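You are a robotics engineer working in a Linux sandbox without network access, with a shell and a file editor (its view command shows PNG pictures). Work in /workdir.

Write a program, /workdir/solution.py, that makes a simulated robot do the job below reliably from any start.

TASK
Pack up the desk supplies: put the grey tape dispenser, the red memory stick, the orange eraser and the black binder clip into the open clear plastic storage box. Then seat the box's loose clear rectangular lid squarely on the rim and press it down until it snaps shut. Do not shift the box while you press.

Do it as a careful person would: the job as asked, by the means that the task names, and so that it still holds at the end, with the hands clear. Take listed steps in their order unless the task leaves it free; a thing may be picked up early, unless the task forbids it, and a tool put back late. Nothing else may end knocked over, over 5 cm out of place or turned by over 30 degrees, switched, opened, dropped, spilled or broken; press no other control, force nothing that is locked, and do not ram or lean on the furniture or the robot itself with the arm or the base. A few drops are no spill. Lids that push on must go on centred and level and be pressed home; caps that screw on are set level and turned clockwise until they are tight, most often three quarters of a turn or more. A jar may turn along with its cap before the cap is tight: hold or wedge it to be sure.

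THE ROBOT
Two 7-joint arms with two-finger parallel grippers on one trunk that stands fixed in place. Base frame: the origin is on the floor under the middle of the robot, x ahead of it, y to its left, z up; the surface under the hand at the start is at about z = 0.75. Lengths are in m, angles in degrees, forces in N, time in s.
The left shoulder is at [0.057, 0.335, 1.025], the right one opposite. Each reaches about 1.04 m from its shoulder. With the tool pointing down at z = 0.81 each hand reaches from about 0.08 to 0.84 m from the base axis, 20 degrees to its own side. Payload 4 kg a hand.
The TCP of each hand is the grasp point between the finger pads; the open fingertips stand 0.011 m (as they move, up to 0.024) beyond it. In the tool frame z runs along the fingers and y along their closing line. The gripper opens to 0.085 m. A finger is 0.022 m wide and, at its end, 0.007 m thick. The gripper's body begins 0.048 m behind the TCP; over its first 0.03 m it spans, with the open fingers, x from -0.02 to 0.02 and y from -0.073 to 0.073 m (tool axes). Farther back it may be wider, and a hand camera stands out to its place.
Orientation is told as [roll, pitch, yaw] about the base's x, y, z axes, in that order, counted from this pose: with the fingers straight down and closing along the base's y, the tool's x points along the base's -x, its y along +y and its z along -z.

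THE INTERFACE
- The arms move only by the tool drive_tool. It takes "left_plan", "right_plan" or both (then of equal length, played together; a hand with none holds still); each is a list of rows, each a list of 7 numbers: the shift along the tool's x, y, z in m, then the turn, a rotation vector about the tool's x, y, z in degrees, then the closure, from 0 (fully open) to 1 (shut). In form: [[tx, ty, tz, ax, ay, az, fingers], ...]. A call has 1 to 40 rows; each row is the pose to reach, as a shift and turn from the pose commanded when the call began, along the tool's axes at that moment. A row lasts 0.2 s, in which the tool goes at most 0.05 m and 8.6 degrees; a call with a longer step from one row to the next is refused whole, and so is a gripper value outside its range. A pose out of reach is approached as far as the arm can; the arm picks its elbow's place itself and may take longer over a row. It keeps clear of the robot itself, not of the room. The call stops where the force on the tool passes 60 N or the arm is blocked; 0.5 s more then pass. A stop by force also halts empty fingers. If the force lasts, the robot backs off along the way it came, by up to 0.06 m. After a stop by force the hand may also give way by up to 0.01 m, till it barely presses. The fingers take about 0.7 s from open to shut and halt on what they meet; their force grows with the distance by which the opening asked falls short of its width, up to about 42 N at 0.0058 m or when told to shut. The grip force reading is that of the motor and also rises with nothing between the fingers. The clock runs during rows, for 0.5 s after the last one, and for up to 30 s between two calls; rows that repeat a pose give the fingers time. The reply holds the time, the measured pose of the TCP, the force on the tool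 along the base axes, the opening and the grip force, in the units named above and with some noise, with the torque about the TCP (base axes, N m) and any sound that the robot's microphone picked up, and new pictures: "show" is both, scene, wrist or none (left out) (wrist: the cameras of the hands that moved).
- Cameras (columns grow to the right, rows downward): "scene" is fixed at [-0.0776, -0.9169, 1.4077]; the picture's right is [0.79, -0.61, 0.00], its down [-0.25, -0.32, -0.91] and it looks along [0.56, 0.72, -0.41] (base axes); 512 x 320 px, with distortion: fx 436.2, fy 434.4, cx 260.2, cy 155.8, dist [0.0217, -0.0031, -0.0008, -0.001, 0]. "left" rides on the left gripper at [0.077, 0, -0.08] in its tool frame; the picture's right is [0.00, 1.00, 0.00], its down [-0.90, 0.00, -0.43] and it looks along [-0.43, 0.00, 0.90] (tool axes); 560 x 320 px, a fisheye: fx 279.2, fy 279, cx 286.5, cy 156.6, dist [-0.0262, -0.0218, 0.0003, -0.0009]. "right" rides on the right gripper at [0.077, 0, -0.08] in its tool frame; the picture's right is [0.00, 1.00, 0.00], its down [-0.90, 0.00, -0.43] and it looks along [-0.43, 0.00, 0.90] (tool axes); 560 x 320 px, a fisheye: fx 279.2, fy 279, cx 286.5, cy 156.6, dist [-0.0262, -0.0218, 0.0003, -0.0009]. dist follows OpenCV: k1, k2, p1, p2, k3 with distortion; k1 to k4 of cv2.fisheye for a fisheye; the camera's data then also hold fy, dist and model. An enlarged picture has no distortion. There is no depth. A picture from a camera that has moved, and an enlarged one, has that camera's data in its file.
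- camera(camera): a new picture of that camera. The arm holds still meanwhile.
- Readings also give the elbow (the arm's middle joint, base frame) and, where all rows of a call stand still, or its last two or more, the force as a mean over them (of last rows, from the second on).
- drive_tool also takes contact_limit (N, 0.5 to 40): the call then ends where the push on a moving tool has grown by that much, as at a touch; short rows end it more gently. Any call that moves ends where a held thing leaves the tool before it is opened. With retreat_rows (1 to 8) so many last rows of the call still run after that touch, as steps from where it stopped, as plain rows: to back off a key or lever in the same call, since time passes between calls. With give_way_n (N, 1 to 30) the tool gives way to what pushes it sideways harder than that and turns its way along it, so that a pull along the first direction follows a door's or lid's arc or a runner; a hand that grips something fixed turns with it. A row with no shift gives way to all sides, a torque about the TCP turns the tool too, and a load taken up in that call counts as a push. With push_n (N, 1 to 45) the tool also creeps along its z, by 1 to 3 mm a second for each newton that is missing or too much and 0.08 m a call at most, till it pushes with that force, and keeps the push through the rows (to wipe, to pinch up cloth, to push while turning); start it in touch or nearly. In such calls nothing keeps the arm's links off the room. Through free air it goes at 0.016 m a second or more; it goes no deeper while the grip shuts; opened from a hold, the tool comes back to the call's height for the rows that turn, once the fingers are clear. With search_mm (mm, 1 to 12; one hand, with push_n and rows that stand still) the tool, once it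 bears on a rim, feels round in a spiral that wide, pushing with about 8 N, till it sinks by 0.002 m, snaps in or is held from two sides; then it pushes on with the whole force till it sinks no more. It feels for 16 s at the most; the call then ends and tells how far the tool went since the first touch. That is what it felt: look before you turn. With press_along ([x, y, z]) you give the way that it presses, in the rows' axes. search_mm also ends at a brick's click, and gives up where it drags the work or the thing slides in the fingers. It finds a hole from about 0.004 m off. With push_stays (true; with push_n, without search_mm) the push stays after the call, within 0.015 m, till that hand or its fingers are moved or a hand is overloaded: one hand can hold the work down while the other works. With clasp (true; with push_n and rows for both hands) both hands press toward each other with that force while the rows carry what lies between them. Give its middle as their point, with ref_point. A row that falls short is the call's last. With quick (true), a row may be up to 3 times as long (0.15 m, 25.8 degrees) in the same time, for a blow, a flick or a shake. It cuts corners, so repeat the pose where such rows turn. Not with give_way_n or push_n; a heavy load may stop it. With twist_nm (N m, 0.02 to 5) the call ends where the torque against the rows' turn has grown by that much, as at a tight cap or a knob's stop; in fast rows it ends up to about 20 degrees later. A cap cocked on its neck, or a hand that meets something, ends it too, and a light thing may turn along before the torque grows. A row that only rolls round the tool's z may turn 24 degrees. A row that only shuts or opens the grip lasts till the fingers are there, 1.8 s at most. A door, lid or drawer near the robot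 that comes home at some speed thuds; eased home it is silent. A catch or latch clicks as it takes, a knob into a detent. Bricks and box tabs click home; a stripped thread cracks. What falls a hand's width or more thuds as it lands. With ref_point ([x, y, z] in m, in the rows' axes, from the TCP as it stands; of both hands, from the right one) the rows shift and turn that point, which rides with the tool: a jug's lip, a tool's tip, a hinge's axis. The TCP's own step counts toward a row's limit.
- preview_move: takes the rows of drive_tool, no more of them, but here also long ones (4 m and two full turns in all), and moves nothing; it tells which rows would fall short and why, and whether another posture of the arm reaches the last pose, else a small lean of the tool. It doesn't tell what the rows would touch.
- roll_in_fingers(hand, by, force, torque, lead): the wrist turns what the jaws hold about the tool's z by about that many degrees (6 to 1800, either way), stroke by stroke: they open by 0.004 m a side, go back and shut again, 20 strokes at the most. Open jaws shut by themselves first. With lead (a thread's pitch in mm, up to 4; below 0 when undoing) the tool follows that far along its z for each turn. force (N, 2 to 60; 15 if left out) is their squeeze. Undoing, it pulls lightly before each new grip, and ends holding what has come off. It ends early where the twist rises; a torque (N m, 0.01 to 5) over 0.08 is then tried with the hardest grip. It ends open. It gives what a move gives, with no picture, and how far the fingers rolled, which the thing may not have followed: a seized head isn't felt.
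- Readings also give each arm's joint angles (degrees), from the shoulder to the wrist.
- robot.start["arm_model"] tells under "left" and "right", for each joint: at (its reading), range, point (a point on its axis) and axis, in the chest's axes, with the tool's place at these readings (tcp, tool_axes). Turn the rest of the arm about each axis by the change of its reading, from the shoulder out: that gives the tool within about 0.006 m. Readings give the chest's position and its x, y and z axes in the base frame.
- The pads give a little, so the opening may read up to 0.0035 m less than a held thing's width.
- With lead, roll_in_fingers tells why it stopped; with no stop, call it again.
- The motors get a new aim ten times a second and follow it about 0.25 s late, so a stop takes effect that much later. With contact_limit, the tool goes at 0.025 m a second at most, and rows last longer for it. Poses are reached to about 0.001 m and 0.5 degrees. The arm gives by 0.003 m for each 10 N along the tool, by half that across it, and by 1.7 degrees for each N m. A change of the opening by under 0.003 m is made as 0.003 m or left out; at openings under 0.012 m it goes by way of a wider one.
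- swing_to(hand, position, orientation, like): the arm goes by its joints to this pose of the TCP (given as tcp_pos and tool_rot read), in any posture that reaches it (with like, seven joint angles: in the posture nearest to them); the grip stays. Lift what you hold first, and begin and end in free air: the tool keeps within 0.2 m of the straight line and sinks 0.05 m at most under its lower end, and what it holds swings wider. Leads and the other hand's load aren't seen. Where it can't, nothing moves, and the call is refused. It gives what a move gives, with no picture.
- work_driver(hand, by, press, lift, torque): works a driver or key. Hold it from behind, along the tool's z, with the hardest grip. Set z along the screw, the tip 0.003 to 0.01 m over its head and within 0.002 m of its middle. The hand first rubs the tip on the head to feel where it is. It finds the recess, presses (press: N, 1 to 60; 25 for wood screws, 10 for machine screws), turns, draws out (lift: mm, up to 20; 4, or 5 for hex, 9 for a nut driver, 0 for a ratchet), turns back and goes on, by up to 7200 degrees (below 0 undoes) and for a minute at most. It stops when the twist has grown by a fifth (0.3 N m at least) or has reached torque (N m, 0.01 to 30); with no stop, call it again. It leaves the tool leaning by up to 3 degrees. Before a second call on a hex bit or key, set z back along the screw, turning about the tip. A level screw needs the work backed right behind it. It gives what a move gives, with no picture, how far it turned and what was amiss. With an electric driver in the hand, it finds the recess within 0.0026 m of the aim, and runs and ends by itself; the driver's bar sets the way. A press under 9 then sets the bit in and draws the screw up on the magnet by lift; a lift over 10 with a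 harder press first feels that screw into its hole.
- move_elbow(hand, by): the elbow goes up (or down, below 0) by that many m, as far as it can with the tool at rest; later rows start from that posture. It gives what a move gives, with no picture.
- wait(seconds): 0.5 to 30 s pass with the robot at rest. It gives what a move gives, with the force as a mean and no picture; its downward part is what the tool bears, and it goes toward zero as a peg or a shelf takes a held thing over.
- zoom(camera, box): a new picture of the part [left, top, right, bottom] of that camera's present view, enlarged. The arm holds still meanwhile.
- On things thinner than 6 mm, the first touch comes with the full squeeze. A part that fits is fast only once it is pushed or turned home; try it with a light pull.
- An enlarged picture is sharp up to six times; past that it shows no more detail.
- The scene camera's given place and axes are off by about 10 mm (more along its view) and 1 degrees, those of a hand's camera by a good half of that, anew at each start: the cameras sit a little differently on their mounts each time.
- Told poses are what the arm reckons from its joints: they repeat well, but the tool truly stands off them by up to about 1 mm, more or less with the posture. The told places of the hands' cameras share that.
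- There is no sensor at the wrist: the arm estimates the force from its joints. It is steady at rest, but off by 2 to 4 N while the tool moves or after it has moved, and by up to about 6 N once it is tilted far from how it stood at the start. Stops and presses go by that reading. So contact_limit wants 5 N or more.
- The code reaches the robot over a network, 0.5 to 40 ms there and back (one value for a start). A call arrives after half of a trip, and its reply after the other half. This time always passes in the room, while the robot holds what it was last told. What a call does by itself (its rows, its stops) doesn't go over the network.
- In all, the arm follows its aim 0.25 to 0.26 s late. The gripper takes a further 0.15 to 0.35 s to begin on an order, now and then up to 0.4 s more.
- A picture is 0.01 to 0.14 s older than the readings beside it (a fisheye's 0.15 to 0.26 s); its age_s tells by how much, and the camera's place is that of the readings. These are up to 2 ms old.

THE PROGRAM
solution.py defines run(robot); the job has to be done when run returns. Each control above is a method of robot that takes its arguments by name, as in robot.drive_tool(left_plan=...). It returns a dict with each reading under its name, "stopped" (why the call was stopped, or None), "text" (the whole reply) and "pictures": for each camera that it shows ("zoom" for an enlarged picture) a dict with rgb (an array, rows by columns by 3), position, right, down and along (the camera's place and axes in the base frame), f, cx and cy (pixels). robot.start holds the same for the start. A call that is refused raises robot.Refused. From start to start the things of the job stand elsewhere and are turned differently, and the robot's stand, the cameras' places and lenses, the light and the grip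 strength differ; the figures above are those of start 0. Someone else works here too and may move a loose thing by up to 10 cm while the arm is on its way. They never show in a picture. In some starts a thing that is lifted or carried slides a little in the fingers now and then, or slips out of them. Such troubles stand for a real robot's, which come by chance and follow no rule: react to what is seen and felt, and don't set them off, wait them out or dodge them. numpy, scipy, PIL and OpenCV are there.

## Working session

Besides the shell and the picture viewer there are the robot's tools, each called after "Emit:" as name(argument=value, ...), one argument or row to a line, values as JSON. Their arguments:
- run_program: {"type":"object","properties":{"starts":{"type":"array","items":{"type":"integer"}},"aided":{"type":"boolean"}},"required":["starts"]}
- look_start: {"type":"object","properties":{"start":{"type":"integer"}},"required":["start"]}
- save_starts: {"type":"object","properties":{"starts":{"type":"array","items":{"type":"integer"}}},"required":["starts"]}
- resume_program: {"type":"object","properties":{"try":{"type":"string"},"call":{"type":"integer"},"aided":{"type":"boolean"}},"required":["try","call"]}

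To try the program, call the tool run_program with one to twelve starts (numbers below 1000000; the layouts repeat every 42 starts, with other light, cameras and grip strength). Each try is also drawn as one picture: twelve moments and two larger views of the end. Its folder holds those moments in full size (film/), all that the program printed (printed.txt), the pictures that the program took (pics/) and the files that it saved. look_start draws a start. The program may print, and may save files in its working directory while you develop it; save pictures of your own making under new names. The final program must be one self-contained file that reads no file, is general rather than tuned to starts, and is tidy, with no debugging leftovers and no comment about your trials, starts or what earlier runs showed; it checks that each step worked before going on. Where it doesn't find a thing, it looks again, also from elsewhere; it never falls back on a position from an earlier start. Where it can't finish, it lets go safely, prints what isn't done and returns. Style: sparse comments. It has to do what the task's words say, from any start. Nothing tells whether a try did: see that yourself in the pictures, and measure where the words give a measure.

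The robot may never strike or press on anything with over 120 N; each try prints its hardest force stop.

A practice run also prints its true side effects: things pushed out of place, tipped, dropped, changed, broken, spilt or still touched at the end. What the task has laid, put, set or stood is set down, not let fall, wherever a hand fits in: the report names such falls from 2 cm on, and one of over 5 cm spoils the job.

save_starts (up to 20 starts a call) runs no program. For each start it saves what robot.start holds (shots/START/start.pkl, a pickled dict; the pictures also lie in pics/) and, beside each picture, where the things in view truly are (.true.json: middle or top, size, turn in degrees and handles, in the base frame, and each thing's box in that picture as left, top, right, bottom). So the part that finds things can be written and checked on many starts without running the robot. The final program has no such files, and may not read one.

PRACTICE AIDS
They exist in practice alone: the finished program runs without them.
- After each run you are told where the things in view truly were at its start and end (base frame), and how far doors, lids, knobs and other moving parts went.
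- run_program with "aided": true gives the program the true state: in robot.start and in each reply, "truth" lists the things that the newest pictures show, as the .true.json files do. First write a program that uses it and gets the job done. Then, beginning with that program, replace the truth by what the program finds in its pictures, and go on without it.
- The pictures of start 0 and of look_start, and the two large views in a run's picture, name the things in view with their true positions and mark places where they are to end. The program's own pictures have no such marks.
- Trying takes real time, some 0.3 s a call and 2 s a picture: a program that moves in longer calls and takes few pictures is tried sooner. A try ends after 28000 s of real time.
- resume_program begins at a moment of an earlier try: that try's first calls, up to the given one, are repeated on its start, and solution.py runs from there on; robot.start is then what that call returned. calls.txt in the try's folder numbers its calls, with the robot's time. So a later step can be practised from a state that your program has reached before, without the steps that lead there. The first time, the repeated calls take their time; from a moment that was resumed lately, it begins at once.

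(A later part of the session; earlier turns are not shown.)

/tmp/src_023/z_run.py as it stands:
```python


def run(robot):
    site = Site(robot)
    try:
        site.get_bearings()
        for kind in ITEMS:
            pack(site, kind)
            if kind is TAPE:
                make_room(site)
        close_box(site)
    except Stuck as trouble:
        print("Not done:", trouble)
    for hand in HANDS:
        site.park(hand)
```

```bash
cd /workdir; cat src/e_plan.py src/f_lid.py
```

```text
# ---------------------------------------------------------------- planning a pick and a put

TRAVEL_FLOOR = BOX.top + 0.025

# The width between the pads, their turn from the item's sides, their places along it and the fingertips' height.
Grip = namedtuple("Grip", "width turn spots height")
GRIPS = {TAPE.name: [Grip(0.058, 0, (0.0, 0.0), 0.014)],
         STICK.name: [Grip(0.019, 0, (-0.020, 0.008), 0.0015)],
         ERASER.name: [Grip(0.022, 0, (-0.017, 0.017), 0.0015), Grip(0.062, 90, (0.0, 0.0), 0.0015)],
         CLIP.name: [Grip(0.032, 0, (-0.017, -0.016), 0.0015)]}
ROLL_GRIP = Grip(0.019, 0, (0.022, 0.036), 0.056)
ROOMY = 0.012
STRETCH = 0.730
RANDOM = np.random.default_rng(0)
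RESTING_SPOT = {hand: np.array([0.57, 0.58 * SIDE[hand], DESK]) for hand in HANDS}


def maximise(rate, low, high):
    """Climbs from many random rows of parameters at once, with ever fewer climbers and shorter steps."""
    low, high = np.array(low, float), np.array(high, float)
    rows = RANDOM.uniform(low, high, (8000, len(low)))
    scores = rate(rows)
    for stage, count in enumerate((128, 128, 96, 64, 48, 32, 24, 16, 12, 8, 4, 2, 1)):
        shape = count, 900 // count, len(low)
        steps = (high - low) * 0.12 * 0.83 ** stage * RANDOM.normal(size=shape) * (RANDOM.random(shape) < 0.4)
        steps[:, 0] = 0
        trials = np.clip(rows[np.argsort(-scores)[:count], None] + steps, low, high)
        rated = rate(trials.reshape(-1, len(low))).reshape(count, -1)
        rows, scores = trials[np.arange(count), rated.argmax(1)], rated.max(1)
    return rows[0]


def posed(points, place, axes):
    return points.astype(np.float32) @ np.swapaxes(axes, 1, 2).astype(np.float32) + place[:, None].astype(np.float32)


def headroom(points, place, axes, clutter):
    """How far a hand with these points stays, in each pose, from all that stands on the desk."""
    points = posed(points, place, axes)
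    return np.minimum.reduce([points[..., 2] - TRAVEL_FLOOR] + [thing.gap(points) - 0.02 for thing in clutter]).min(1)


def route(hand, start, end, points, clutter):
    """Poses through the free air, straight if that suits the arm, else by a detour."""
    place, axes = between(hand, start, end, rows=2)[0]
    arm = bearing(place - SHOULDER[hand])
    routes = []
    for rise, pull, lean in product((0, 0.03, 0.08), (0, 0.08), (0, 20)):
        via = place + rise * UP - pull * heading(arm), leaning(lean, arm) @ axes
        poses = between(hand, start, via) + between(hand, via, end)
        along = [np.array(part) for part in zip(*poses)]
        room = np.minimum(headroom(points, *along, clutter) + 0.004, reach_margin(hand, *along, STRETCH) + 0.002)
        routes.append((0.03 * (rise + pull) + 0.0001 * lean - np.minimum(room, 0).sum(), poses))
    return min(routes, key=lambda option: option[0])[1]


def viewpoint(hand, target, distance, facing, points, clutter):
    """The free tool pose whose camera looks at the target most steeply, from at least this distance.

    `facing` is the wished-for turn of the camera's side from the arm's bearing."""
    arm = bearing(target - SHOULDER[hand])
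    tilt, side = (v.ravel() for v in np.meshgrid(np.arange(-21.0, 46.0, 3.0), np.arange(-90.0, 91.0, 10.0)))
    swing = leaning(tilt, arm)
    axes = swing @ attitude(arm + side, CAMERA_PITCH, arm + side)
    options = []
    for extra in (0.0, 0.03, 0.07, 0.14):
        place = target + (distance + extra) * (swing @ UP) - axes @ CAMERA_AT
        room = np.minimum(reach_margin(hand, place, axes, 0.705), headroom(points, place, axes, clutter))
        cost = np.where(room > 0, abs(tilt) + 0.6 * abs(side - facing) + 300 * extra, np.inf)
        options.append((cost.min(), place[cost.argmin()], axes[cost.argmin()]))
    cost, *pose = min(options, key=lambda option: option[0])
    if np.isinf(cost):
        return viewpoint(hand, target + 0.25 * (RESTING_SPOT[hand] - target), distance + 0.03, facing, points, clutter)
    return pose


def way_out(axes, blend, rise):
    """The shift that backs the hand out by `rise` in height, between upright and along the fingers."""
    return (UP + blend[:, None] * (axes[:, :, 2] / np.minimum(axes[:, 2:, 2], -0.3) - UP)) * rise


def room_in_box(box, points):
    depth = float(box.top) - points[..., 2]
    return np.maximum(-box.outside(points) - BOX_WALL - depth * (BOX_TAPER / float(box.size[2])), -depth)


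def clearance(points, back, things, box=None):
    """The least gap to the things and to the box's walls from inside, while the points back out."""
    room = np.ones(len(points))
    for share in (0.0, 0.15, 0.3, 0.5, 0.75):
        moved = points + (share * back[:, None]).astype(np.float32)
        for thing in things:
            if share * (TRAVEL_FLOOR - DESK) < thing.size[2]:
                room = np.minimum(room, thing.gap(moved).min(1))
        if box:
            room = np.minimum(room, room_in_box(box, moved).min(1))
    return room


def reach_in_and_out(hand, place, axes, back):
    return np.minimum(reach_margin(hand, place, axes, STRETCH), reach_margin(hand, place + back, axes, STRETCH)) + 0.002


def shunned(failed, place, axes):
    """A penalty for tool poses like those that have failed."""
    return sum(0.012 * (np.linalg.norm(place - spot, axis=-1) < 0.03)
               * np.clip(5 * (axes * turned).sum((-1, -2)) - 14, 0, 1) for spot, turned in failed)


def worth(margins):
    margins = np.minimum(margins, ROOMY)
    least = margins.min(0)
    return least + 3 * np.minimum(least - 0.004, 0) + 0.2 * margins.sum(0)


class Goal:
    """Where an item may be set down: inside `area` (with walls, if it is the box), clear of `neighbours`."""

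    def __init__(self, area, neighbours, cost):
        self.area, self.neighbours, self.cost = area, neighbours, cost
        self.walled = area.name == BOX.name
        self.floor = BOX_FLOOR if self.walled else DESK


class Transfer:
    """One way for one hand to grip an item, and the search for its best poses."""

    PICK, PUT = slice(0, 5), slice(5, 12)

    def __init__(self, hand, item, grip, obstacles, failed, walls=None):
        self.hand, self.item, self.grip, self.failed, self.walls = hand, item, grip, failed, walls
        self.obstacles = [thing for thing in obstacles if thing.outside(item.centre) < 0.2]
        self.heavy = item.name == TAPE.name
        self.width, self.sag = grip.width, 0.0
        self.opening, self.release = self.width + (0.014 if walls else 0.020), self.width + 0.009
        first, last = grip.spots
        pitch, tilt = (32, 20) if self.heavy else (42, 28)
        self.low = [0, -pitch, -8, first, 0, -0.45, -0.45, -180, -tilt, -tilt, 0, -0.03]
        self.high = [1, pitch, 8, last, 1, 0.45, 0.45, 180, tilt, tilt, 1, 0.0 if self.heavy else 0.017]

    def pick_poses(self, rows):
        """Tool poses at the item, the ways out, and how the item will sit in the tool frame."""
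        flip, pitch, roll, spot, blend = rows.T
        item, tip = self.item, fingertip(self.width)
        facing = item.yaw + self.grip.turn + 180 * (flip > 0.5)
        level = attitude(facing, pitch, facing)
        axes = leaning(roll, facing + 90) @ level
        bite = min(0.014, 0.4 * (item.size[2] - self.grip.height))
        place = item.centre + spot[:, None] * heading(item.yaw) - axes[:, :, 2] * (tip - bite)
        place += 0.009 * np.sin(np.radians(pitch))[:, None] * heading(facing)
        lowest = tip * axes[:, 2, 2] - PAD_HALF_WIDTH * abs(axes[:, 2, 0]) - (self.opening / 2 + 0.005) * abs(axes[:, 2, 1])
        place[:, 2] = item.foot + self.grip.height - lowest
        offset = np.einsum("nji,nj->ni", level, item.centre - place) * (1, 0, 1)
        hold = offset, np.swapaxes(level, 1, 2) @ turn_z(item.yaw)
        return place, axes, way_out(axes, blend, TRAVEL_FLOOR - item.foot), hold

    def put_poses(self, rows, hold, goal):
        """Tool poses with the item just down, the ways out, and the item's middle and axes there."""
        u, v, yaw, tilt_x, tilt_y, blend, hover = rows.T
        area, (offset, held_axes) = goal.area, hold
        item_axes = turn(np.stack([tilt_x, tilt_y, 0 * yaw], -1)) @ turn_z(area.yaw + yaw)
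        axes = item_axes @ np.swapaxes(held_axes, 1, 2)
        centre = area.centre + np.stack([u, v, 0 * u], -1) * area.size @ turn_z(area.yaw).T
        to_centre = (axes @ offset[..., None])[..., 0]
        finger_low = (to_centre[:, 2] - fingertip(self.width) * axes[:, 2, 2] + PAD_HALF_WIDTH * abs(axes[:, 2, 0])
                      + (self.release / 2 + 0.007) * abs(axes[:, 2, 1]))
        centre[:, 2] = goal.floor + np.maximum(abs(item_axes[:, 2]) @ self.item.size / 2, finger_low) + np.maximum(hover, 0)
        return centre - to_centre, axes, way_out(axes, blend, TRAVEL_FLOOR - goal.floor), centre, item_axes

    def pick_room(self, place, axes, back):
        item, points = self.item, posed(hand_points(self.opening), place, axes)
        room = points[..., 2].min(1) - item.foot + ROOMY
        if self.heavy and not self.walls:
            room = np.minimum(room, blocks(item)[-1].gap(points).min(1) + 0.004)
        return np.minimum(room, clearance(points, back, self.obstacles, self.walls))

    def put_room(self, place, axes, back, shell, goal):
        points = np.concatenate([posed(hand_points(self.release), place, axes), shell], 1)
        return clearance(points, back, goal.neighbours, goal.area if goal.walled else None)

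    def rate(self, rows, goal):
        """The rows' scores, and their least margins of reach and room."""
        *pick, hold = self.pick_poses(rows[:, self.PICK])
        *put, centre, item_axes = self.put_poses(rows[:, self.PUT], hold, goal)
        shell = posed(self.item.shell(), centre, item_axes)
        margins = np.full((4, len(rows)), ROOMY)
        margins[:2] = reach_in_and_out(self.hand, *pick), reach_in_and_out(self.hand, *put)
        if goal.walled:
            margins[2] = room_in_box(goal.area, shell).min(1)
        hopeful = margins.min(0) > -0.01
        margins[2:, ~hopeful] -= 0.1
        margins[2, hopeful] = self.put_room(*(part[hopeful] for part in put), shell[hopeful], goal)
        margins[3, hopeful] = self.pick_room(*(part[hopeful] for part in pick))
        _, pitch, roll, spot, blend = rows[:, self.PICK].T
        awkward_pick = (0.00004 * abs(pitch) + 0.0007 * abs(roll) + 0.003 * blend + 0.007 * (self.grip.turn > 0)
                        + 0.06 * abs(spot - np.mean(self.grip.spots)) + shunned(self.failed, *pick[:2]))
        drop, hover = centre[:, 2] - goal.floor - self.item.size[2] / 2, np.maximum(rows[:, -1], 0)
        awkward_put = ((0.6 if self.heavy else 0.3) * drop + 2 * np.maximum(drop - 0.014, 0) + 0.7 * hover
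                       + goal.cost(shell) + 0.5 * shunned(self.failed, *put[:2]))
        return worth(margins) - awkward_pick - awkward_put, margins.min(0)

    def solve(self, goal):
        self.goal, self.row = goal, maximise(lambda rows: self.rate(rows, goal)[0], self.low, self.high)[None]
        self.score, self.margin = (float(value[0]) for value in self.rate(self.row, goal))
        *pick, self.hold = self.pick_poses(self.row[:, self.PICK])
        self.pick = [part[0] for part in pick]
        *self.put, centre, item_axes = (part[0] for part in self.put_poses(self.row[:, self.PUT], self.hold, goal))
        self.outcome = self.item.at(centre, bearing(item_axes[:, 0]), goal.floor)
        return self


def best_transfer(item, goal, obstacles, failed):
    options = [Transfer(hand, item, grip, obstacles, failed) for hand in HANDS for grip in GRIPS[item.name]
               if SIDE[hand] * item.xy[1] > -0.2]
    return max((option.solve(goal) for option in options), key=lambda option: option.score)


class Shift(Transfer):
    """Moving the packed dispenser to a wall by its roll; a hand that holds its body is too wide to get there."""

    LIFT = 0.018

    def __init__(self, hand, item, box, obstacles):
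        super().__init__(hand, item, ROLL_GRIP, obstacles, [], box)
        yaw = 180 * round(wrap(item.yaw - box.yaw) / 180)
        self.low[7:10], self.high[7:10] = (yaw - 4, -8, -8), (yaw + 4, 8, 8)

# ---------------------------------------------------------------- planning the lid's way

LEANS = np.arange(0.0, 43.0, 3.0)
SEATED_FOOT, CARRIED_FOOT = BOX.top - 0.006, TRAVEL_FLOOR + 0.004
SHUT_HAND = hand_points(0.0)
DRAG_COST, CLASP_COST = 0.005, 0.011

# A clasp spans the lid's length, width or a diagonal, with both cameras on the left (0) or right (180).
Style = namedtuple("Style", "span length cost facing")
SPANS = (0, LID.size[0], 0.0), (90, LID.size[1], 0.0), (34.7, 0.272, 0.022), (-34.7, 0.272, 0.022)
STYLES = [Style(*span, facing) for span, facing in product(SPANS, (0, 180))]


def clasp_axis(lid, style):
    """The bearing from the right hand to the left one."""
    return (lid.yaw + style.span) % 180


def clasp_poses(hand, lid, style, leans, gap=0.0):
    """Poses in which the side of the shut fingers lies flat against the lid's skirt."""
    axis = clasp_axis(lid, style)
    sine, cosine = np.sin(np.radians(leans))[..., None], np.cos(np.radians(leans))[..., None]
    out = SIDE[hand] * (style.length / 2 + PAD_HALF_WIDTH + gap)
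    place = point(lid.xy, lid.foot + 0.0012) + out * heading(axis)
    place = place - heading(axis - 90) * (0.024 * sine - 0.007 * cosine + 0.002) + UP * (0.0243 * cosine + 0.007 * sine)
    return place, attitude(axis + style.facing, leans, axis - 90)


def clasp_margins(lid, shifts, obstacles, failed):
    """The least margin of reach and room, indexed [shift of the lid, style, hand, lean]."""
    margins = np.full((len(shifts), len(STYLES), 2, len(LEANS)), -1.0, np.float32)
    lift = UP * (CARRIED_FOOT - lid.foot)
    for style, hand in product(STYLES, HANDS):
        if abs(clasp_axis(lid, style) - 90) > 68:
            continue
        place, axes = clasp_poses(hand, lid, style, LEANS, 0.012)
        place, axes = place + shifts[:, None], np.broadcast_to(axes, (len(shifts), *axes.shape))
        margin = np.minimum(reach_margin(hand, place, axes, STRETCH), reach_margin(hand, place + lift, axes, STRETCH))
        hopeful = margin > -0.01
        points = posed(SHUT_HAND, place[hopeful], axes[hopeful])
        for thing in obstacles:
            margin[hopeful] = np.minimum(margin[hopeful], thing.gap(points).min(1) - 0.005)
        margins[:, STYLES.index(style), HANDS.index(hand)] = np.minimum(margin, 0.025) - shunned(failed, place, axes)
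    return margins


def way_margins(lid, shifts, target):
    """The least margin of reach while the lid is carried from each shifted place to the target, indexed alike."""
    margins = np.ones((len(shifts), len(STYLES), 2, len(LEANS)), np.float32)
    for (i, style), (j, hand), share in product(enumerate(STYLES), enumerate(HANDS), np.arange(1, 8) / 8):
        twist = clasp_axis(target, style) - clasp_axis(lid, style)
        passing = lid.at(lid.xy + share * (target.xy - lid.xy), lid.yaw + share * twist, CARRIED_FOOT)
        place, axes = clasp_poses(hand, passing, style, LEANS)
        margin = reach_margin(hand, place + (1 - share) * shifts[:, None], axes, STRETCH) + 0.003
        margins[:, i, j] = np.minimum(margins[:, i, j], margin)
    return margins


def style_worths(margins):
    margin = margins.max(-1).min(-1)
    return np.minimum(margin, 0.02 + 0.01 * margin) + 3 * np.minimum(margin - 0.005, 0) - [style.cost for style in STYLES]


def carry_worth(margins):
    return style_worths(margins).max(-1)


def best_clasp(margins):
    best = style_worths(margins).argmax()
    choice = (margins[best] - 0.0002 * abs(LEANS - 24)).argmax(1)
    return STYLES[best], dict(zip(HANDS, LEANS[choice]))


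Touch = namedtuple("Touch", "margin hand places above axes")


def best_touch(hand, spots, width, obstacles):
    """Tool places that put the fingertips on these spots, with the hand leaning as reach and room demand."""
    leans, swerves = (v.ravel() for v in np.meshgrid(LEANS, np.arange(-30.0, 31.0, 15.0)))
    toward = bearing(spots[0] - SHOULDER[hand]) + swerves
    axes = attitude(toward, leans, toward)
    places = spots[:, None] - axes @ (-PAD_HALF_WIDTH, 0, fingertip(width))
    raised = places + UP * max(TRAVEL_FLOOR - spots[0, 2], 0.03)
    margin = reach_margin(hand, np.vstack([places, raised]), axes, STRETCH).min(0)
    hopeful = margin > -0.015
    points = posed(hand_points(width), np.zeros((hopeful.sum(), 3)), axes[hopeful]) + places[:, hopeful, None]
    for thing in obstacles:
        margin[hopeful] = np.minimum(margin[hopeful], thing.gap(points).min((0, 2)) - 0.008)
    best = (np.minimum(margin, 0.015) - 0.0002 * abs(leans - 12) - 0.0001 * abs(swerves)).argmax()
    return Touch(margin[best], hand, places[:, best], raised[0, best], axes[best])


def best_slide(lid, shift, obstacles):
    start = point(lid.xy, lid.top)
    spots = np.linspace(start, start + shift, int(np.linalg.norm(shift) / 0.03) + 2)
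    touches = [best_touch(hand, spots, FULL_OPENING, obstacles) for hand in HANDS]
    return max(touches, key=lambda touch: min(touch.margin, 0.012) + 0.01 * SIDE[touch.hand] * lid.xy[1])


def plan_lid(lid, box, clutter, front_edge, failed):
    """The lid's next pose on its way to the rim and the clasp that takes it there (None: slide it).

    Where no clasp suits both the lid's place and the rim, it is slid or set down turned first."""
    obstacles, unshifted = [box] + clutter, np.zeros((1, 3))
    seat = lid.at(box.xy, box.yaw, SEATED_FOOT)
    at_seat = clasp_margins(seat, unshifted, clutter, failed)[0]
    if lid.foot > DESK:
        return seat, best_clasp(np.minimum(clasp_margins(lid, unshifted, clutter, failed)[0], at_seat))
    shifts = np.array([lid.centre] + [(x, y, lid.centre[2]) for x in np.arange(front_edge + 0.09, front_edge + 0.36, 0.025)
                                      for y in np.arange(-0.05, 0.41, 0.025)]) - lid.centre
    poses = [lid.at(lid.xy, lid.yaw + angle) for angle in range(0, 180, 15)]

    def room(pose, shifts):
        rim = pose.outline(0.03)[0] @ turn_z(pose.yaw).T + pose.centre + shifts[:, None]
        return np.minimum.reduce([rim[..., 0] - front_edge + 0.03] + [thing.outside(rim) for thing in obstacles]).min(1)

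    margins, to_seat = np.full((2, len(poses), len(shifts), *at_seat.shape), -1.0, np.float32)
    for pose, margin, whole_way in zip(poses, margins, to_seat):
        free = room(pose, shifts) > 0.015
        free[0] |= pose is poses[0]
        margin[free] = clasp_margins(pose, shifts[free], obstacles, failed)
        whole_way[free] = np.minimum(np.minimum(margin[free], at_seat), way_margins(pose, shifts[free], seat))
    direct = carry_worth(to_seat)
    onward = np.maximum(direct, direct.max(1, keepdims=True) - DRAG_COST)
    way = np.minimum.reduce([room(lid, shifts * share) for share in (0.15, 0.3, 0.45, 0.6, 0.8, 1.0)])
    options = []
    for index in np.nonzero(way >= min(0.006, way[0] - 0.002))[0]:
        cost = 0.0
        if index:
            cost = DRAG_COST + 0.01 * np.linalg.norm(shifts[index]) + 0.2 * max(0.0, 0.015 - way[index])
            cost += 6 * max(0.0, 0.002 - best_slide(lid, shifts[index], obstacles).margin)
        options.append((direct[0, index] - cost, index, seat, to_seat[0, index]))
        to_stop = np.minimum(margins[0, index], margins)
        via = np.minimum(carry_worth(to_stop), onward - 0.001) + 0.1 * (direct - onward).clip(-0.02) - CLASP_COST
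        via -= 0.002 * np.linalg.norm(shifts - shifts[index], axis=1) + cost
        for turned, spot in enumerate(via.argmax(1)):
            stop = lid.at(lid.xy + shifts[spot, :2], poses[turned].yaw)
            options.append((via[turned, spot], index, stop, to_stop[turned, spot].copy()))
    best, step = -0.06, None
    for score, index, target, at_ends in sorted(options, key=lambda option: -option[0])[:200]:
        if score <= best:
            break
        throughout = np.minimum(at_ends, way_margins(lid, shifts[[index]], target)[0])
        score += carry_worth(throughout) - carry_worth(at_ends)
        if score > best:
            best = score
            step = (lid.at(lid.xy + shifts[index, :2], lid.yaw), None) if index else (target, best_clasp(throughout))
    note('lid plan', best, step and (step[0].xy, step[0].yaw, step[0].foot, step[1]))
    return step
```

```bash
cd /workdir; cat src/g_site.py src/h_pack.py
```

```text
# ---------------------------------------------------------------- getting about and finding things

SURVEY = {"left": ((0.56, 0.25), (0.76, 0.25)), "right": ((0.56, -0.25), (0.76, -0.15))}
SURVEY_SHIFTS = np.array([(0.0, 0.0), (0.03, 0.1), (-0.03, -0.1)])
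SURVEY_RANGE = (0.27, 0.3)
SURVEY_HEIGHT = 0.46
ITEMS = (TAPE, STICK, ERASER, CLIP)
EMPTY = np.zeros((0, 3))


class Stuck(Exception):
    """The job can't be taken further."""


def nearer_hand(xy):
    return "left" if xy[1] > 0.02 else "right"


def apart(one, other):
    """How far an outline point moves between two poses of a thing."""
    return np.linalg.norm(one.xy - other.xy) + np.radians(abs(wrap(one.yaw - other.yaw, 180))) * one.size[0] / 2


def sightings(views, kind):
    found = [sighting for view in views for sighting in find_item(view, kind, view.camera()[0], (0.3, 0.42), 0.002)]
    distinct = []
    for item, _ in sorted(found, key=lambda sighting: sighting[1]):
        if all(np.linalg.norm(item.xy - other.xy) > 0.06 for other in distinct):
            distinct.append(item)
    return distinct


def has_moved(view, thing):
    """Whether the view shows enough of where the box or lid should be, and it isn't there."""
    points, normals = (part @ turn_z(thing.yaw).T for part in thing.outline(0.007))
    points += point(thing.xy, thing.top)
    far_side = ((view.camera()[0] - points) * normals).sum(1) < -0.005
    seen = np.isfinite(view.sample(points[:, None] + np.linspace(-0.012, 0.012, 5)[:, None] * normals[:, None])).all((1, 2))
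    in_view = (seen & (far_side | (thing.name == LID.name))).mean()
    found, quality = fit_outline([view], thing)
    note('moved?', found, in_view, quality, apart(found, thing))
    return in_view > 0.3 and (quality < 0.4 * in_view or apart(found, thing) > 0.012)


def best_outline(views, shape, centre, half):
    fits = [fit_outline([view], search_outline(view, shape, centre, half)) for view in views]
    return max(fits, key=lambda fit: fit[1])[0]


class Site:
    """The robot at the desk, and what it knows of the things there."""

    def __init__(self, robot):
        self.robot, self.arms = robot, Arms(robot)
        self.mounts = {hand: np.zeros(6) for hand in HANDS}
        self.load = {hand: EMPTY for hand in HANDS}
        self.items, self.clutter, self.failed = {}, [], []
        self.box = self.lid = self.front_edge = None

    def bulk(self, hand):
        return np.vstack([hand_points(self.arms.width(hand))[::3], self.load[hand]])

    def travel(self, hand, place, axes, may_unwind=True, **options):
        """Goes through the free air; an empty hand that gets stuck tries once more from its resting posture."""
        arms = self.arms
        way = route(hand, arms.aim[hand], (place, axes), self.bulk(hand), self.clutter)
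        arrived = arms.play({hand: way}, rest=2, **options)
        arms.aim[hand] = arms.pose(hand)
        if arrived or not may_unwind or len(self.load[hand]):
            return arrived
        arms.move(hand, arms.aim[hand][0] + 0.07 * UP)
        return self.unwind(hand) and self.travel(hand, place, axes, False)

    def unwind(self, hand):
        return self.arms.swing(hand, *self.viewpoint(hand, RESTING_SPOT[hand], SURVEY_HEIGHT))

    def viewpoint(self, hand, target, distance, facing=0.0):
        return viewpoint(hand, target, distance, facing, self.bulk(hand), self.clutter)

    def park(self, hand):
        """Rests the hand aside. An upper arm that leans back there has wound the shoulder toward its stop."""
        place, axes = self.viewpoint(hand, RESTING_SPOT[hand], SURVEY_HEIGHT)
        if np.linalg.norm(self.arms.aim[hand][0] - place) > 0.02:
            if self.travel(hand, place, axes) and self.arms.leans_back(hand):
                note('UNWIND', hand, np.array(self.arms.reply[hand + '_joint angles']))
                self.unwind(hand)

    def make_way(self, hand):
        self.park(HANDS[hand == "left"])

    def snap(self, hand):
        place, axes = self.arms.pose(hand)
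        hidden = [part @ axes.T + place for part in hand_parts(self.arms.width(hand)) + [self.load[hand]]]
        return View(self.robot.camera(camera=hand)["pictures"][hand], self.mounts[hand], hidden)

    def look(self, hand, target, distance, facing=0.0):
        self.make_way(hand)
        self.arms.closure[hand] = 0.0
        self.travel(hand, *self.viewpoint(hand, target, distance, facing))
        return self.snap(hand)

    def survey(self, hand, shift):
        return [self.look(hand, point(shift + spot, DESK), SURVEY_HEIGHT) for spot in SURVEY[hand]]

    def calibrate(self, hand, thing, survey):
        """Finds how the hand's camera sits on its mount by looking at one outline from several sides."""
        views = [self.look(hand, point(thing.xy, thing.top), distance, facing)
                 for distance, facing in ((0.29, -60), (0.35, 0), (0.29, 60), (0.23, 0))]
        thing, _ = fit_outline(views + survey, thing, calibrate=True)
        thing, quality = fit_outline(views, thing)
        note('calibrated', hand, thing, quality, views[0].mount * (1000, 1000, 1000, 1, 1, 1))
        if quality < 0.5:
            return None
        self.mounts[hand] = views[0].mount
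        survey[:] = [View(view.picture, view.mount, view.hidden) for view in survey]
        return thing

    def get_bearings(self):
        for hand in HANDS:
            self.unwind(hand)
        for shift in SURVEY_SHIFTS:
            left = self.survey("left", shift)
            self.lid = self.calibrate("left", best_outline(left, LID, shift + (0.72, 0.25), SURVEY_RANGE), left)
            if self.lid:
                break
        else:
            raise Stuck("the lid was not found")
        self.front_edge = find_front_edge(left[0])
        for shift in SURVEY_SHIFTS:
            right = self.survey("right", shift)
            self.clutter = find_tall_clutter(right[1], self.front_edge)
            without_lid = [view.without(self.lid) for view in right]
            self.box = self.calibrate("right", best_outline(without_lid, BOX, shift + (0.72, -0.1), SURVEY_RANGE), right)
            if self.box:
                break
        else:
            raise Stuck("the box was not found")
        for kind in ITEMS:
            found = sightings(left + right, kind)
            note('survey', len(found), *found[:1])
            if found:
                self.items[kind.name] = found[0]
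        self.clutter = find_tall_clutter(right[1], self.front_edge)
        known = [self.lid, self.box, *self.items.values()]
        self.clutter.append(find_low_clutter(left[1], self.front_edge, self.lid, known))
        note('front edge', self.front_edge, site=self)

    def leads(self, kind, afield):
        """Places where the item may be; looks further afield as they run out."""
        last = self.items.get(kind.name)
        if last:
            yield last
            for facing in (40, -40):
                yield from sightings([self.look(nearer_hand(last.xy), last.centre, 0.4, facing)], kind)[:2]
        for shift, hand in product(SURVEY_SHIFTS if afield else (), HANDS):
            yield from sightings(self.survey(hand, shift), kind)[:3]

    def locate_item(self, kind, afield):
        """The item as seen from close above, or None."""
        for item in self.leads(kind, afield):
            for facing, aside in (0, 0.0), (40, 0.0), (-40, 0.05):
                aimed = point(item.xy, item.top)
                view = self.look(nearer_hand(aimed), aimed - (aside, 0, 0), 0.25, facing)
                found = find_item(view, kind, aimed, 0.14, 0.001)
                note('close look', kind.name, *(found[0] if found else ()))
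                if not found:
                    break
                item, badness = found[0]
                if badness < 0.5 and (np.linalg.norm(item.xy - aimed[:2]) < 0.03 or facing):
                    if self.in_box(item):
                        self.follow_box(view)
                    item.foot = self.level_under(item)
                    self.items[kind.name] = item
                    return item
        return None

    def locate_outline(self, hand, thing):
        """The box or lid as seen from above, near where it was last, or None."""
        for distance, facing in (0.27, 0), (0.42, 50), (0.42, -50):
            view = self.look(hand, point(thing.xy, thing.top), distance, facing)
            found, quality = fit_outline([view], thing)
            if quality < 0.55 or apart(found, thing) > 0.012:
                found = best_outline([view], thing, thing.xy, 0.6 * distance)
                found, quality = fit_outline([self.look(hand, point(found.xy, found.top), 0.27)], found)
            note('outline', hand, found, quality)
            if quality > 0.5:
                return found
        return None

    def locate_lid(self):
        """Looks where the lid was left, then over the desk and on the box."""
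        last = self.lid
        on_desk = [last.at(xy, last.yaw, DESK) for xy in (*SURVEY["left"], *SURVEY["right"])]
        for guess in last, *on_desk, last.at(self.box.xy, self.box.yaw, SEATED_FOOT):
            found = self.locate_outline(nearer_hand(guess.xy), guess)
            if found and (found.foot > DESK) == self.in_box(found):
                self.lid = found
                return
        raise Stuck("the lid was not found again")

    def in_box(self, item):
        return self.box.outside(item.centre) < 0

    def level_under(self, item):
        if self.in_box(item):
            return BOX_FLOOR
        return self.lid.top if self.lid.outside(item.centre) < 0 else DESK

    def locate_box(self):
        box = self.locate_outline("right", self.box)
        if box is None:
            raise Stuck("the box was not found again")
        self.shift_box(box)

    def follow_box(self, view):
        box, quality = fit_outline([view], self.box)
        note('follow box', box, quality)
        if quality > 0.45:
            self.shift_box(box)
        else:
            self.locate_box()

    def shift_box(self, new):
        old = self.box
        twist = wrap(new.yaw - old.yaw, 180)
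        for name, item in self.items.items():
            if self.in_box(item):
                self.items[name] = item.at(new.centre + turn_z(twist) @ (item.centre - old.centre), item.yaw + twist)
        self.box = new.at(new.xy, old.yaw + twist)


# ---------------------------------------------------------------- packing

GUARD = 10.0
LIGHT_SQUEEZE = 0.004
HIGHEST_RELEASE = 0.022
SAG, SAG_FORCE = 0.03, 5.0


def others(site, kind):
    return [item for name, item in site.items.items() if name != kind.name]


def obstacles(site, item):
    return [site.box, *site.clutter, *others(site, item)] + [site.lid] * int(item.foot < site.lid.top)


def box_axes(box):
    """The box's length and width as directions that point away from the robot."""
    return [way * np.sign(way @ (box.centre - SHOULDER["right"])) for way in heading(box.yaw + np.array([0.0, 90.0]))]


def box_goal(site, kind):
    packed = [part for item in others(site, kind) if site.in_box(item) for part in blocks(item)]
    along, across = box_axes(site.box)

    def askew_or_far(shell):
        return 0.1 * (np.ptp(shell @ across, axis=1) - TAPE.size[1]) + 0.1 * (shell.mean(1) - site.box.centre) @ along

    return Goal(site.box, site.clutter + packed, askew_or_far if kind.name == TAPE.name else lambda shell: 0.0)


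def corner_goal(site, side):
    along, across = box_axes(site.box)
    away = 0.5 * along - 2 * side * across
    return Goal(site.box, site.clutter, lambda shell: (shell.mean(1) - site.box.centre) @ away + 0.003 * side)


def desk_goal(site, item):
    """A free patch of desk that both hands reach, with the item's length pointing away from the robot."""
    around = obstacles(site, item) + [site.lid]
    spots = grid((site.front_edge + 0.15, 0.0), (0.1, 0.16), 0.01, DESK).reshape(-1, 3)
    room = np.minimum.reduce([thing.outside(spots) for thing in around])
    spot = spots[(np.minimum(room, 0.09) - 0.1 * abs(spots[:, 1] + 0.05) - 0.05 * spots[:, 0]).argmax()]
    return Goal(Thing("desk", (0.03, 0.03, 0.0), xy=spot), around, lambda shell: 0.1 * np.ptp(shell[..., 1], axis=1))


def choose_transfer(site, item, may_detour=True):
    """Straight into the box, or by way of a free spot if the item lies badly for that."""
    around, goal = obstacles(site, item), box_goal(site, item)
    plan = best_transfer(item, goal, around, site.failed)
    note('plan', item.name, plan.hand, plan.grip.turn, plan.score, plan.margin, plan.row[0].round(2))
    if may_detour and (plan.margin < 0.003 or (plan.score < 0.002 and not plan.heavy)):
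        aside = best_transfer(item, desk_goal(site, item), around, site.failed)
        onward = best_transfer(aside.outcome, goal, around, site.failed)
        note('aside', aside.hand, aside.score, aside.margin, aside.outcome.xy, 'onward', onward.hand, onward.score, onward.margin)
        if min(aside.score + 0.006, onward.score) > plan.score + 0.004:
            return aside
    return plan


def still_there(view, item):
    if np.isnan(view.sample(grid(item.xy, item.size[:2] / 2 + 0.005, 0.004, item.top, item.yaw))).mean() > 0.05:
        note('hidden', item.name)
        return True
    found = find_item(view, item, item.xy, 0.07, 0.001)
    note('pre-grasp', *(found[0] if found else ()))
    return any(apart(seen, item) < 0.012 for seen, _ in found)


def back_out(site, plan, poses, opening):
    place, axes, back = poses
    site.arms.set_fingers(plan.hand, opening)
    site.load[plan.hand] = EMPTY
    site.arms.move(plan.hand, place + back, axes, step=0.02)


def take(site, plan, wary):
    """Closes the fingers on the item; False, with the hand clear again, if they didn't get it."""
    arms, hand = site.arms, plan.hand
    place, axes, back = plan.pick
    site.make_way(hand)
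    arms.closure[hand] = 0.0
    if not site.travel(hand, place + back, axes) or (wary and not still_there(site.snap(hand), plan.item)):
        return False
    arms.set_fingers(hand, plan.opening)
    arms.move(hand, place, axes, step=0.01, contact_limit=GUARD)
    if arms.pose(hand)[0][2] < place[2] + 0.003:
        arms.set_fingers(hand, 0.0)
        note('gripped', arms.width(hand), plan.width, plan.item)
        caught = min(plan.width, *plan.item.size) - 0.004 < arms.width(hand) < plan.width + 0.005
        if caught and (not wary or lies_as_seen(site.snap(hand), plan.item)):
            note('in hand', plan.item.name, 0, *plan.item.xy, plan.item.yaw, plan.item.foot, wary)
            if not plan.heavy:
                arms.set_fingers(hand, arms.width(hand) - LIGHT_SQUEEZE)
                note('eased', arms.width(hand), arms.reply[hand + '_grasp_force'])
            site.load[hand], arms.lost = posed(plan.item.shell(), *plan.hold)[0], False
            return True
        note('NOT TAKEN', plan.item.name, caught, *plan.item.xy, plan.item.yaw, plan.item.foot)
    back_out(site, plan, plan.pick, plan.opening)
    return False


def haul(site, plan, above, axes):
    """The level part of the way. If the dispenser slips down onto the rim, that is felt and it is carried higher."""
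    arms, hand = site.arms, plan.hand
    if not plan.heavy:
        return site.travel(hand, above, axes)
    if not plan.sag:
        if site.travel(hand, above, axes, contact_limit=SAG_FORCE):
            return True
        note('SAG', arms.force(hand), arms.pose(hand)[0], above)
        plan.sag = SAG
        arms.move(hand, arms.aim[hand][0] + SAG * UP, step=0.01)
    if arms.holds(hand):
        site.travel(hand, above + SAG * UP, axes)
    return arms.holds(hand) and np.linalg.norm(arms.pose(hand)[0] - above - SAG * UP) < 0.012


def carry(site, plan, start, end, watch_box=False):
    """Takes the held item from one place to the other and lets go; False if it didn't arrive."""
    arms, hand = site.arms, plan.hand
    place, axes, back = end
    arms.move(hand, start[0] + start[2], start[1], step=0.02)
    if not (arms.holds(hand) and haul(site, plan, place + back, axes)):
        return False
    if watch_box and has_moved(site.snap(hand), site.box):
        return False
    arms.move(hand, place + 0.001 * UP, axes, step=0.01, contact_limit=GUARD)
    note('put', arms.pose(hand)[0][2] - place[2], arms.width(hand), arms.force(hand), plan.outcome)
    if not arms.holds(hand) or arms.pose(hand)[0][2] > place[2] + plan.sag + HIGHEST_RELEASE:
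        arms.move(hand, place + back + plan.sag * UP, step=0.02)
        return False
    back_out(site, plan, end, plan.release)
    return True


def transfer(site, plan, wary):
    """Moves the item that is in the hand; if that fails, it goes back to where it was taken."""
    arms, hand = site.arms, plan.hand
    if carry(site, plan, plan.pick, plan.put, wary and plan.goal.walled):
        site.items[plan.item.name] = plan.outcome
        return True
    if not (arms.holds(hand) and carry(site, plan, (*arms.aim[hand], np.zeros(3)), plan.pick)):
        site.items[plan.item.name] = plan.item.at(arms.pose(hand)[0], plan.item.yaw)
        set_down(site, hand)
    site.locate_box()
    return False


def set_down(site, hand):
    """Lowers whatever the hand still holds onto what lies under it, and opens."""
    arms, place = site.arms, site.arms.pose(hand)[0]
    if arms.holds(hand):
        arms.move(hand, point(place, DESK + 0.02), step=0.01, contact_limit=GUARD)
        arms.set_fingers(hand, arms.width(hand) + 0.01)
        arms.move(hand, place, step=0.02)
    site.load[hand] = EMPTY


def pack(site, kind):
    """Puts the item into the box and looks whether it is there.

    The glances on the way can be dazzled, so they are left out once two close looks have agreed."""
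    released, before = False, None
    for attempt in range(8):
        item = site.locate_item(kind, afield=not released)
        if item is None or site.in_box(item):
            return released or item is not None
        plan = choose_transfer(site, item, attempt < 5)
        wary, before = before is None or apart(item, before) > 0.006, item
        taken = take(site, plan, wary)
        moved = taken and transfer(site, plan, wary)
        if not moved:
            site.failed.append((plan.put if taken else plan.pick)[:2])
        released = moved and plan.goal.walled
    return released


def shift_aside(site, plan):
    """The held dispenser goes sideways only if it is seen to be off the floor; else it would drag the box."""
    arms, hand, lift = site.arms, plan.hand, Shift.LIFT * UP
    site.load[hand] = EMPTY
    before = site.snap(hand)
    if arms.move(hand, plan.pick[0] + lift, step=0.004):
        if rise_between(before, site.snap(hand), plan.item, Shift.LIFT) > 0.6 * Shift.LIFT:
            arms.move(hand, plan.put[0] + lift, plan.put[1], step=0.008)
    if arms.holds(hand):
        arms.move(hand, arms.aim[hand][0] - lift, step=0.003, contact_limit=GUARD)
    back_out(site, plan, (*arms.pose(hand), plan.put[2]), plan.release)


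def make_room(site):
    """Eases the packed dispenser into a corner, which leaves the small things a strip of floor."""
    for _ in range(4):
        item, across = site.items[TAPE.name], box_axes(site.box)[1]
        options = [Shift(hand, item, site.box, site.clutter).solve(corner_goal(site, side))
                   for hand, side in product(HANDS, (-1, 1))]
        plan = max(options, key=lambda option: option.score)
        now, then = (abs((pose.centre - site.box.centre) @ across) for pose in (item, plan.outcome))
        note('room', item, now, then, plan.hand, plan.margin, plan.row[0].round(2))
        if plan.margin < 0 or then < now + 0.008:
            return
        if take(site, plan, False):
            shift_aside(site, plan)
        if site.locate_item(TAPE, afield=False) is None:
            return
```

```bash
cd /workdir; cat src/i_close.py src/z_run.py; cat dev/debug.py
```

```text
# ---------------------------------------------------------------- closing

CLASP_GAP, CLASP_SQUEEZE = 0.012, 0.0045
LONGEST_SLIDE = 0.14


def slide_lid(site, target):
    """Draws the lid over the desk under the open fingertips."""
    arms, lid = site.arms, site.lid
    shift = target.centre - lid.centre
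    shift /= np.ceil(np.linalg.norm(shift) / LONGEST_SLIDE)
    _, hand, (start, *_), above, axes = best_slide(lid, shift, [site.box] + site.clutter)
    note('slide', hand, best_slide(lid, shift, [site.box] + site.clutter).margin, to_rpy(axes))
    site.make_way(hand)
    arms.closure[hand] = 0.0
    if not site.travel(hand, above, axes) or has_moved(site.snap(hand), lid):
        return
    arms.move(hand, start + 0.012 * UP, axes, step=0.02, contact_limit=GUARD)
    arms.move(hand, start - 0.005 * UP, step=0.002, contact_limit=6)
    touch = arms.pose(hand)[0]
    note('touch', touch - start, arms.force(hand))
    if abs(touch[2] - start[2]) < 0.004:
        arms.move(hand, touch - 0.002 * UP, step=0.002)
        arms.move(hand, touch - 0.002 * UP + shift, step=0.015)
        site.lid = lid.at(lid.xy + (arms.pose(hand)[0] - touch)[:2], lid.yaw)
    arms.move(hand, point(arms.pose(hand)[0], above[2]))


class Clasp:
    """The lid between the sides of both hands' shut fingers; it is too wide for one gripper."""

    def __init__(self, site, style, leans):
        self.site, self.arms, self.style, self.leans = site, site.arms, style, leans
        self.trail = [site.lid]

    @property
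    def lid(self):
        return self.trail[-1]

    def poses(self, lid, gap=-CLASP_SQUEEZE):
        return {hand: clasp_poses(hand, lid, self.style, self.leans[hand], gap) for hand in HANDS}

    @staticmethod
    def raised(lid):
        return lid.at(lid.xy, lid.yaw, CARRIED_FOOT)

    def holds(self):
        span = np.linalg.norm(self.arms.pose("left")[0] - self.arms.pose("right")[0])
        (left, _), (right, _) = self.poses(self.lid).values()
        note('clasp', span - np.linalg.norm(left - right), self.arms.force('left'), self.arms.force('right'), self.lid)
        return span - np.linalg.norm(left - right) > 0.7 * CLASP_SQUEEZE

    def take(self):
        site, arms, lid = self.site, self.arms, self.lid
        site.make_way("left")
        for hand, pose in self.poses(self.raised(lid), CLASP_GAP).items():
            arms.closure[hand] = 1.0
            if not site.travel(hand, *pose):
                return False
        if lid.foot == DESK and has_moved(site.snap("left"), lid):
            return False
        if arms.move_both(self.poses(lid, CLASP_GAP), step=0.01, rest=1, contact_limit=GUARD):
            arms.move_both(self.poses(lid), step=0.003, rest=1)
            if self.holds():
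                return True
        self.let_go()
        return False

    def way(self, start, target, step=0.02):
        twist = clasp_axis(target, self.style) - clasp_axis(start, self.style)
        shift = target.centre - start.centre
        rows = int(1.5 * max(np.linalg.norm(shift) / step, abs(twist) / 3)) + 2
        eased = (1 - np.cos(np.linspace(0, np.pi, rows + 1)[1:])) / 2
        return [start.at(start.xy + t * shift[:2], start.yaw + t * twist, start.foot + t * shift[2]) for t in eased]

    def paths(self, way):
        return {hand: [self.poses(lid)[hand] for lid in way] for hand in HANDS}

    def follow(self, way, **options):
        paths = self.paths(way)
        arrived = self.arms.play(paths, **options)
        gaps = sum(np.linalg.norm([place for place, _ in paths[hand]] - self.arms.pose(hand)[0], axis=1) for hand in HANDS)
        self.trail += way if arrived else way[:gaps.argmin()]
        return self.holds() and arrived

    def carry(self, target, step=0.02, **options):
        return self.follow(self.way(self.lid, target, step), **options)

    def bring(self, target):
        """Lifts the lid only if the arms get all the way, since a hand that falls short lets it drop."""
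        lifted, over = self.raised(self.lid), self.raised(target)
        near, down = (target.at(target.xy, target.yaw, target.foot + height) for height in (0.012, -0.001))
        return (self.arms.would_reach(self.paths([*self.way(lifted, over)[::3], over, near]))
                and self.carry(lifted) and self.carry(over)
                and self.carry(near, 0.012, contact_limit=1.5 * GUARD) and self.carry(down, 0.003))

    def regain(self):
        """Takes both hands back to the last pose that they reached; True if the lid is still between them."""
        self.arms.move_both(self.poses(self.lid), step=0.01, rest=1)
        return self.holds()

    def let_go(self):
        self.arms.move_both(self.poses(self.lid, CLASP_GAP), step=0.004)
        self.arms.move_both(self.poses(self.raised(self.lid), CLASP_GAP), step=0.02)


def move_lid(site, target, style, leans):
    """Carries the lid to the target; if the arms don't get there, it goes back to where it lay."""
    clasp, start = Clasp(site, style, leans), site.lid
    if not clasp.take():
        site.failed += clasp.poses(start).values()
        return
    if not clasp.bring(target) and np.linalg.norm(clasp.lid.centre - target.centre) > 0.015:
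        held = clasp.regain()
        site.failed += clasp.poses(target if held else start).values()
        if held:
            clasp.follow(clasp.trail[::-1])
    clasp.let_go()
    site.lid = clasp.lid.at(clasp.lid.xy, clasp.lid.yaw, SEATED_FOOT if site.in_box(clasp.lid) else DESK)


class Presser:
    """The right hand's shut fingertips on the lid as it lies on the box."""

    HAND, FEEL, GIVE_PER_NEWTON, NO_LID = "right", 5.0, 0.001, -0.005

    def __init__(self, site):
        self.arms = site.arms
        self.sides = heading(site.box.yaw + np.arange(0.0, 360, 90))
        middle = point(site.box.xy, SEATED_FOOT + LID.size[2])
        spots = np.vstack([middle, middle + self.sides * np.array([[0.075], [0.05], [0.075], [0.05]])])
        _, _, (self.middle, *self.edges), self.above, self.axes = best_touch(self.HAND, spots, 0.0, site.clutter)

    def press(self, spot, force=FEEL, drag=None):
        """Pushes straight down, draws the lid along if asked, and tells how far above its seat it stands there."""
        arms, hand = self.arms, self.HAND
        arms.move(hand, spot + 0.014 * UP, self.axes, step=0.02, contact_limit=GUARD)
        arms.move(hand, spot - (0.002 + self.GIVE_PER_NEWTON * force) * UP, step=0.002, contact_limit=force)
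        touch = arms.pose(hand)[0]
        note('pressed', force, touch - spot, arms.force(hand), arms.snapped)
        if drag is not None:
            arms.move(hand, touch - 0.009 * UP, step=0.003)
            arms.move(hand, touch - 0.009 * UP + drag, step=0.001, rest=1)
            note('slid', arms.pose(hand)[0] - touch, arms.force(hand))
        arms.move(hand, point(arms.aim[hand][0], spot[2] + 0.016), step=0.01)
        return touch[2] - spot[2]

    def square_up(self):
        """A side that stands high rides on the rim, and drops when the lid is drawn that way. True once it lies level."""
        for _ in range(6):
            rises = np.array([self.press(edge) for edge in self.edges])
            way = (rises - np.roll(rises, 2) > 0.0016) @ self.sides
            note('square up', rises * 1000, way)
            if rises.min() < self.NO_LID:
                break
            if self.arms.snapped or not way.any():
                return self.arms.snapped or rises.mean() < 0.003
            self.press(self.middle - 0.025 * way, drag=0.006 * way)
        return self.arms.snapped

    def push_home(self):
        return any(self.press(self.middle, force) < 0.005 and self.arms.snapped for force in (20, 38))


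def press_lid(site):
    """Squares the lid on the rim and presses it home; True once it has snapped shut."""
    arms, presser = site.arms, Presser(site)
    site.make_way(presser.HAND)
    arms.closure[presser.HAND] = 1.0
    if not site.travel(presser.HAND, presser.above, presser.axes):
        return False
    rise = presser.press(presser.middle)
    if rise < presser.NO_LID:
        site.lid.foot = DESK
    shut = (arms.snapped or presser.NO_LID <= rise < 0.001) and presser.push_home()
    level = not shut and presser.NO_LID <= rise < 0.012 and presser.square_up()
    shut = shut or (level and presser.push_home())
    arms.move(presser.HAND, presser.above, presser.axes, step=0.02)
    if level and not shut:
        site.locate_lid()
        if apart(site.lid, site.box) < 0.004:
            raise Stuck("the lid is pressed flat on the box, but no snap was heard")
    return shut


def close_box(site):
    site.arms.snapped = False
    for _ in range(14):
        if site.lid.foot == DESK:
            site.locate_box()
        site.locate_lid()
        step = plan_lid(site.lid, site.box, site.clutter, site.front_edge, site.failed)
        if step is None:
            raise Stuck("the lid can't be brought onto the box")
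        target, clasp = step
        if clasp is None:
            slide_lid(site, target)
        else:
            move_lid(site, target, *clasp)
        if site.lid.foot > DESK and apart(site.lid, site.box) < 0.03 and press_lid(site):
            return
    raise Stuck("the lid did not snap shut")


def run(robot):
    site, unpacked, shut = Site(robot), list(ITEMS), False
    try:
        site.get_bearings()
        for kind in ITEMS * 2:
            if kind in unpacked and pack(site, kind):
                unpacked.remove(kind)
                if kind is TAPE:
                    make_room(site)
        if not all(site.in_box(site.items[kind.name]) for kind in unpacked if kind.name in site.items):
            raise Stuck("the box stays open while something lies outside it")
        close_box(site)
        shut = True
    except Stuck as trouble:
        print("Stopped:", trouble)
    for hand in HANDS:
        site.park(hand)
    undone = [f"pack the {kind.name}" for kind in unpacked] + ["close the box"] * (not shut)
    print("Not done: " + ", ".join(undone) if undone else "The box is packed and shut.")


# ================= DEV ONLY
import pickle, time, traceback
DBG = dict(truth={}, pics=[], n=0, t=0.0, last=None)
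def _true(th):
    t = DBG['truth'].get('box lid' if th.name == 'lid' else th.name)
    return t and th.at(t['centre'], t['yaw'] + 90 * (th.name == CLIP.name))
def _fmt(v):
    if isinstance(v, Thing):
        s = f'<{v.name[:6]} {v.xy[0]:.3f},{v.xy[1]:.3f},{wrap(v.yaw):.0f}'
        t = _true(v)
        if t: s += f' err {(v.xy[0]-t.xy[0])*1e3:.1f},{(v.xy[1]-t.xy[1])*1e3:.1f},{wrap(v.yaw-t.yaw,180 if v.size[0]>0.2 else 360):.1f}'
        return s + '>'
    if isinstance(v, (float, np.floating)): return f'{v:.4g}' if abs(v) > 1 else f'{v:.4f}'
    if isinstance(v, np.ndarray): return '[' + ' '.join(f'{x:.3g}' for x in v.ravel()) + ']'
    if isinstance(v, tuple): return '(' + ' '.join(map(_fmt, v)) + ')'
    return str(v)
LOG = []
def note(*a, site=None):
    LOG.append(f"#{DBG['n']} t{DBG['t']:.0f} " + ' '.join(map(_fmt, a)))
    if site: DBG['site'] = site
class Proxy:
    def __init__(s, r): s.r = r; s.start = r.start; s.seen(r.start, 'start', {})
    def seen(s, rep, name, k):
        if name == 'preview_move': return note('   PREVIEW', rep['text'][:300])
        for t in rep.get('truth') or []:
            o = DBG['truth'].get(t['name'])
            if o and t['name'] in ('storage box', 'box lid', *[i.name for i in ITEMS]):
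                d = np.subtract(t['centre'], o['centre'])
                if np.linalg.norm(d) > 0.0025 or abs(wrap(t['yaw'] - o['yaw'])) > 2:
                    note('   TRUE', t['name'], t['centre'], t['yaw'], 'tilt', t.get('tilt'), t.get('foot_top_z'))
            DBG['truth'][t['name']] = t
        if 'left_tcp_pos' in rep: DBG['last'] = rep; DBG['t'] = rep['t']
        odd = [l for l in rep.get('text', '').split('\n') if l and not l.startswith(('t:', 'left_', 'right_', 'chest', 'left joints', 'right joints'))]
        if odd and name not in ('camera', 'start'):
            note('   SAYS', name, ' | '.join(odd)[:260], *[(h[0], np.array(rep[h + '_tcp_pos']), np.array(rep[h + '_ft_force']), np.round(rep[h + '_joint angles'])) for h in HANDS if h + '_plan' in k])
        for h in HANDS:
            if h + '_plan' in k and rep[h + '_joint angles'][5] < 0: note('   WRIST', h, np.round(rep[h + '_joint angles']))
        if 'left_tcp_pos' in rep and name != 'camera':
            DBG.setdefault('joints', []).append((DBG['n'], name, *[(np.array(rep[h + '_tcp_pos']), np.array(rep[h + '_tool_rot']), np.array(rep[h + '_joint angles'])) for h in HANDS]))
        if name == 'camera':
            h = k['camera']; r = DBG['last']
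            DBG['pics'].append(dict(n=DBG['n'], hand=h, pic=rep['pictures'][h], pose=(np.array(r[h + '_tcp_pos']), from_rpy(r[h + '_tool_rot'])), width=r[h + '_width'], truth=dict(DBG['truth'])))
    def __getattr__(s, name):
        f = getattr(s.r, name)
        if name == 'Refused': return f
        def call(**k):
            DBG['n'] += 1
            rep = f(**k); s.seen(rep, name, k); return rep
        return call
_run = run
def run(robot):
    t0 = time.process_time()
    try: _run(Proxy(robot))
    except Exception: LOG.append(traceback.format_exc()); print(LOG[-1][-600:])
    for n in ('box lid', 'storage box'):
        t = DBG['truth'].get(n)
        if t: LOG.append(f"#999 t0 FINAL {n} {t['centre']} {t['yaw']} {t.get('tilt')} {t.get('foot_top_z')}")
    open('log.txt', 'w').write('\n'.join(LOG) + '\n')
    s = DBG.get('site')
    pickle.dump(DBG.get('joints'), open('joints.pkl', 'wb'))
    pickle.dump(dict(pics=DBG['pics'], mounts=s and s.mounts, front_edge=s and s.front_edge), open('pics.pkl', 'wb'))
    print('calls', DBG['n'], 'pics', len(DBG['pics']), 'cpu', round(time.process_time() - t0))
```

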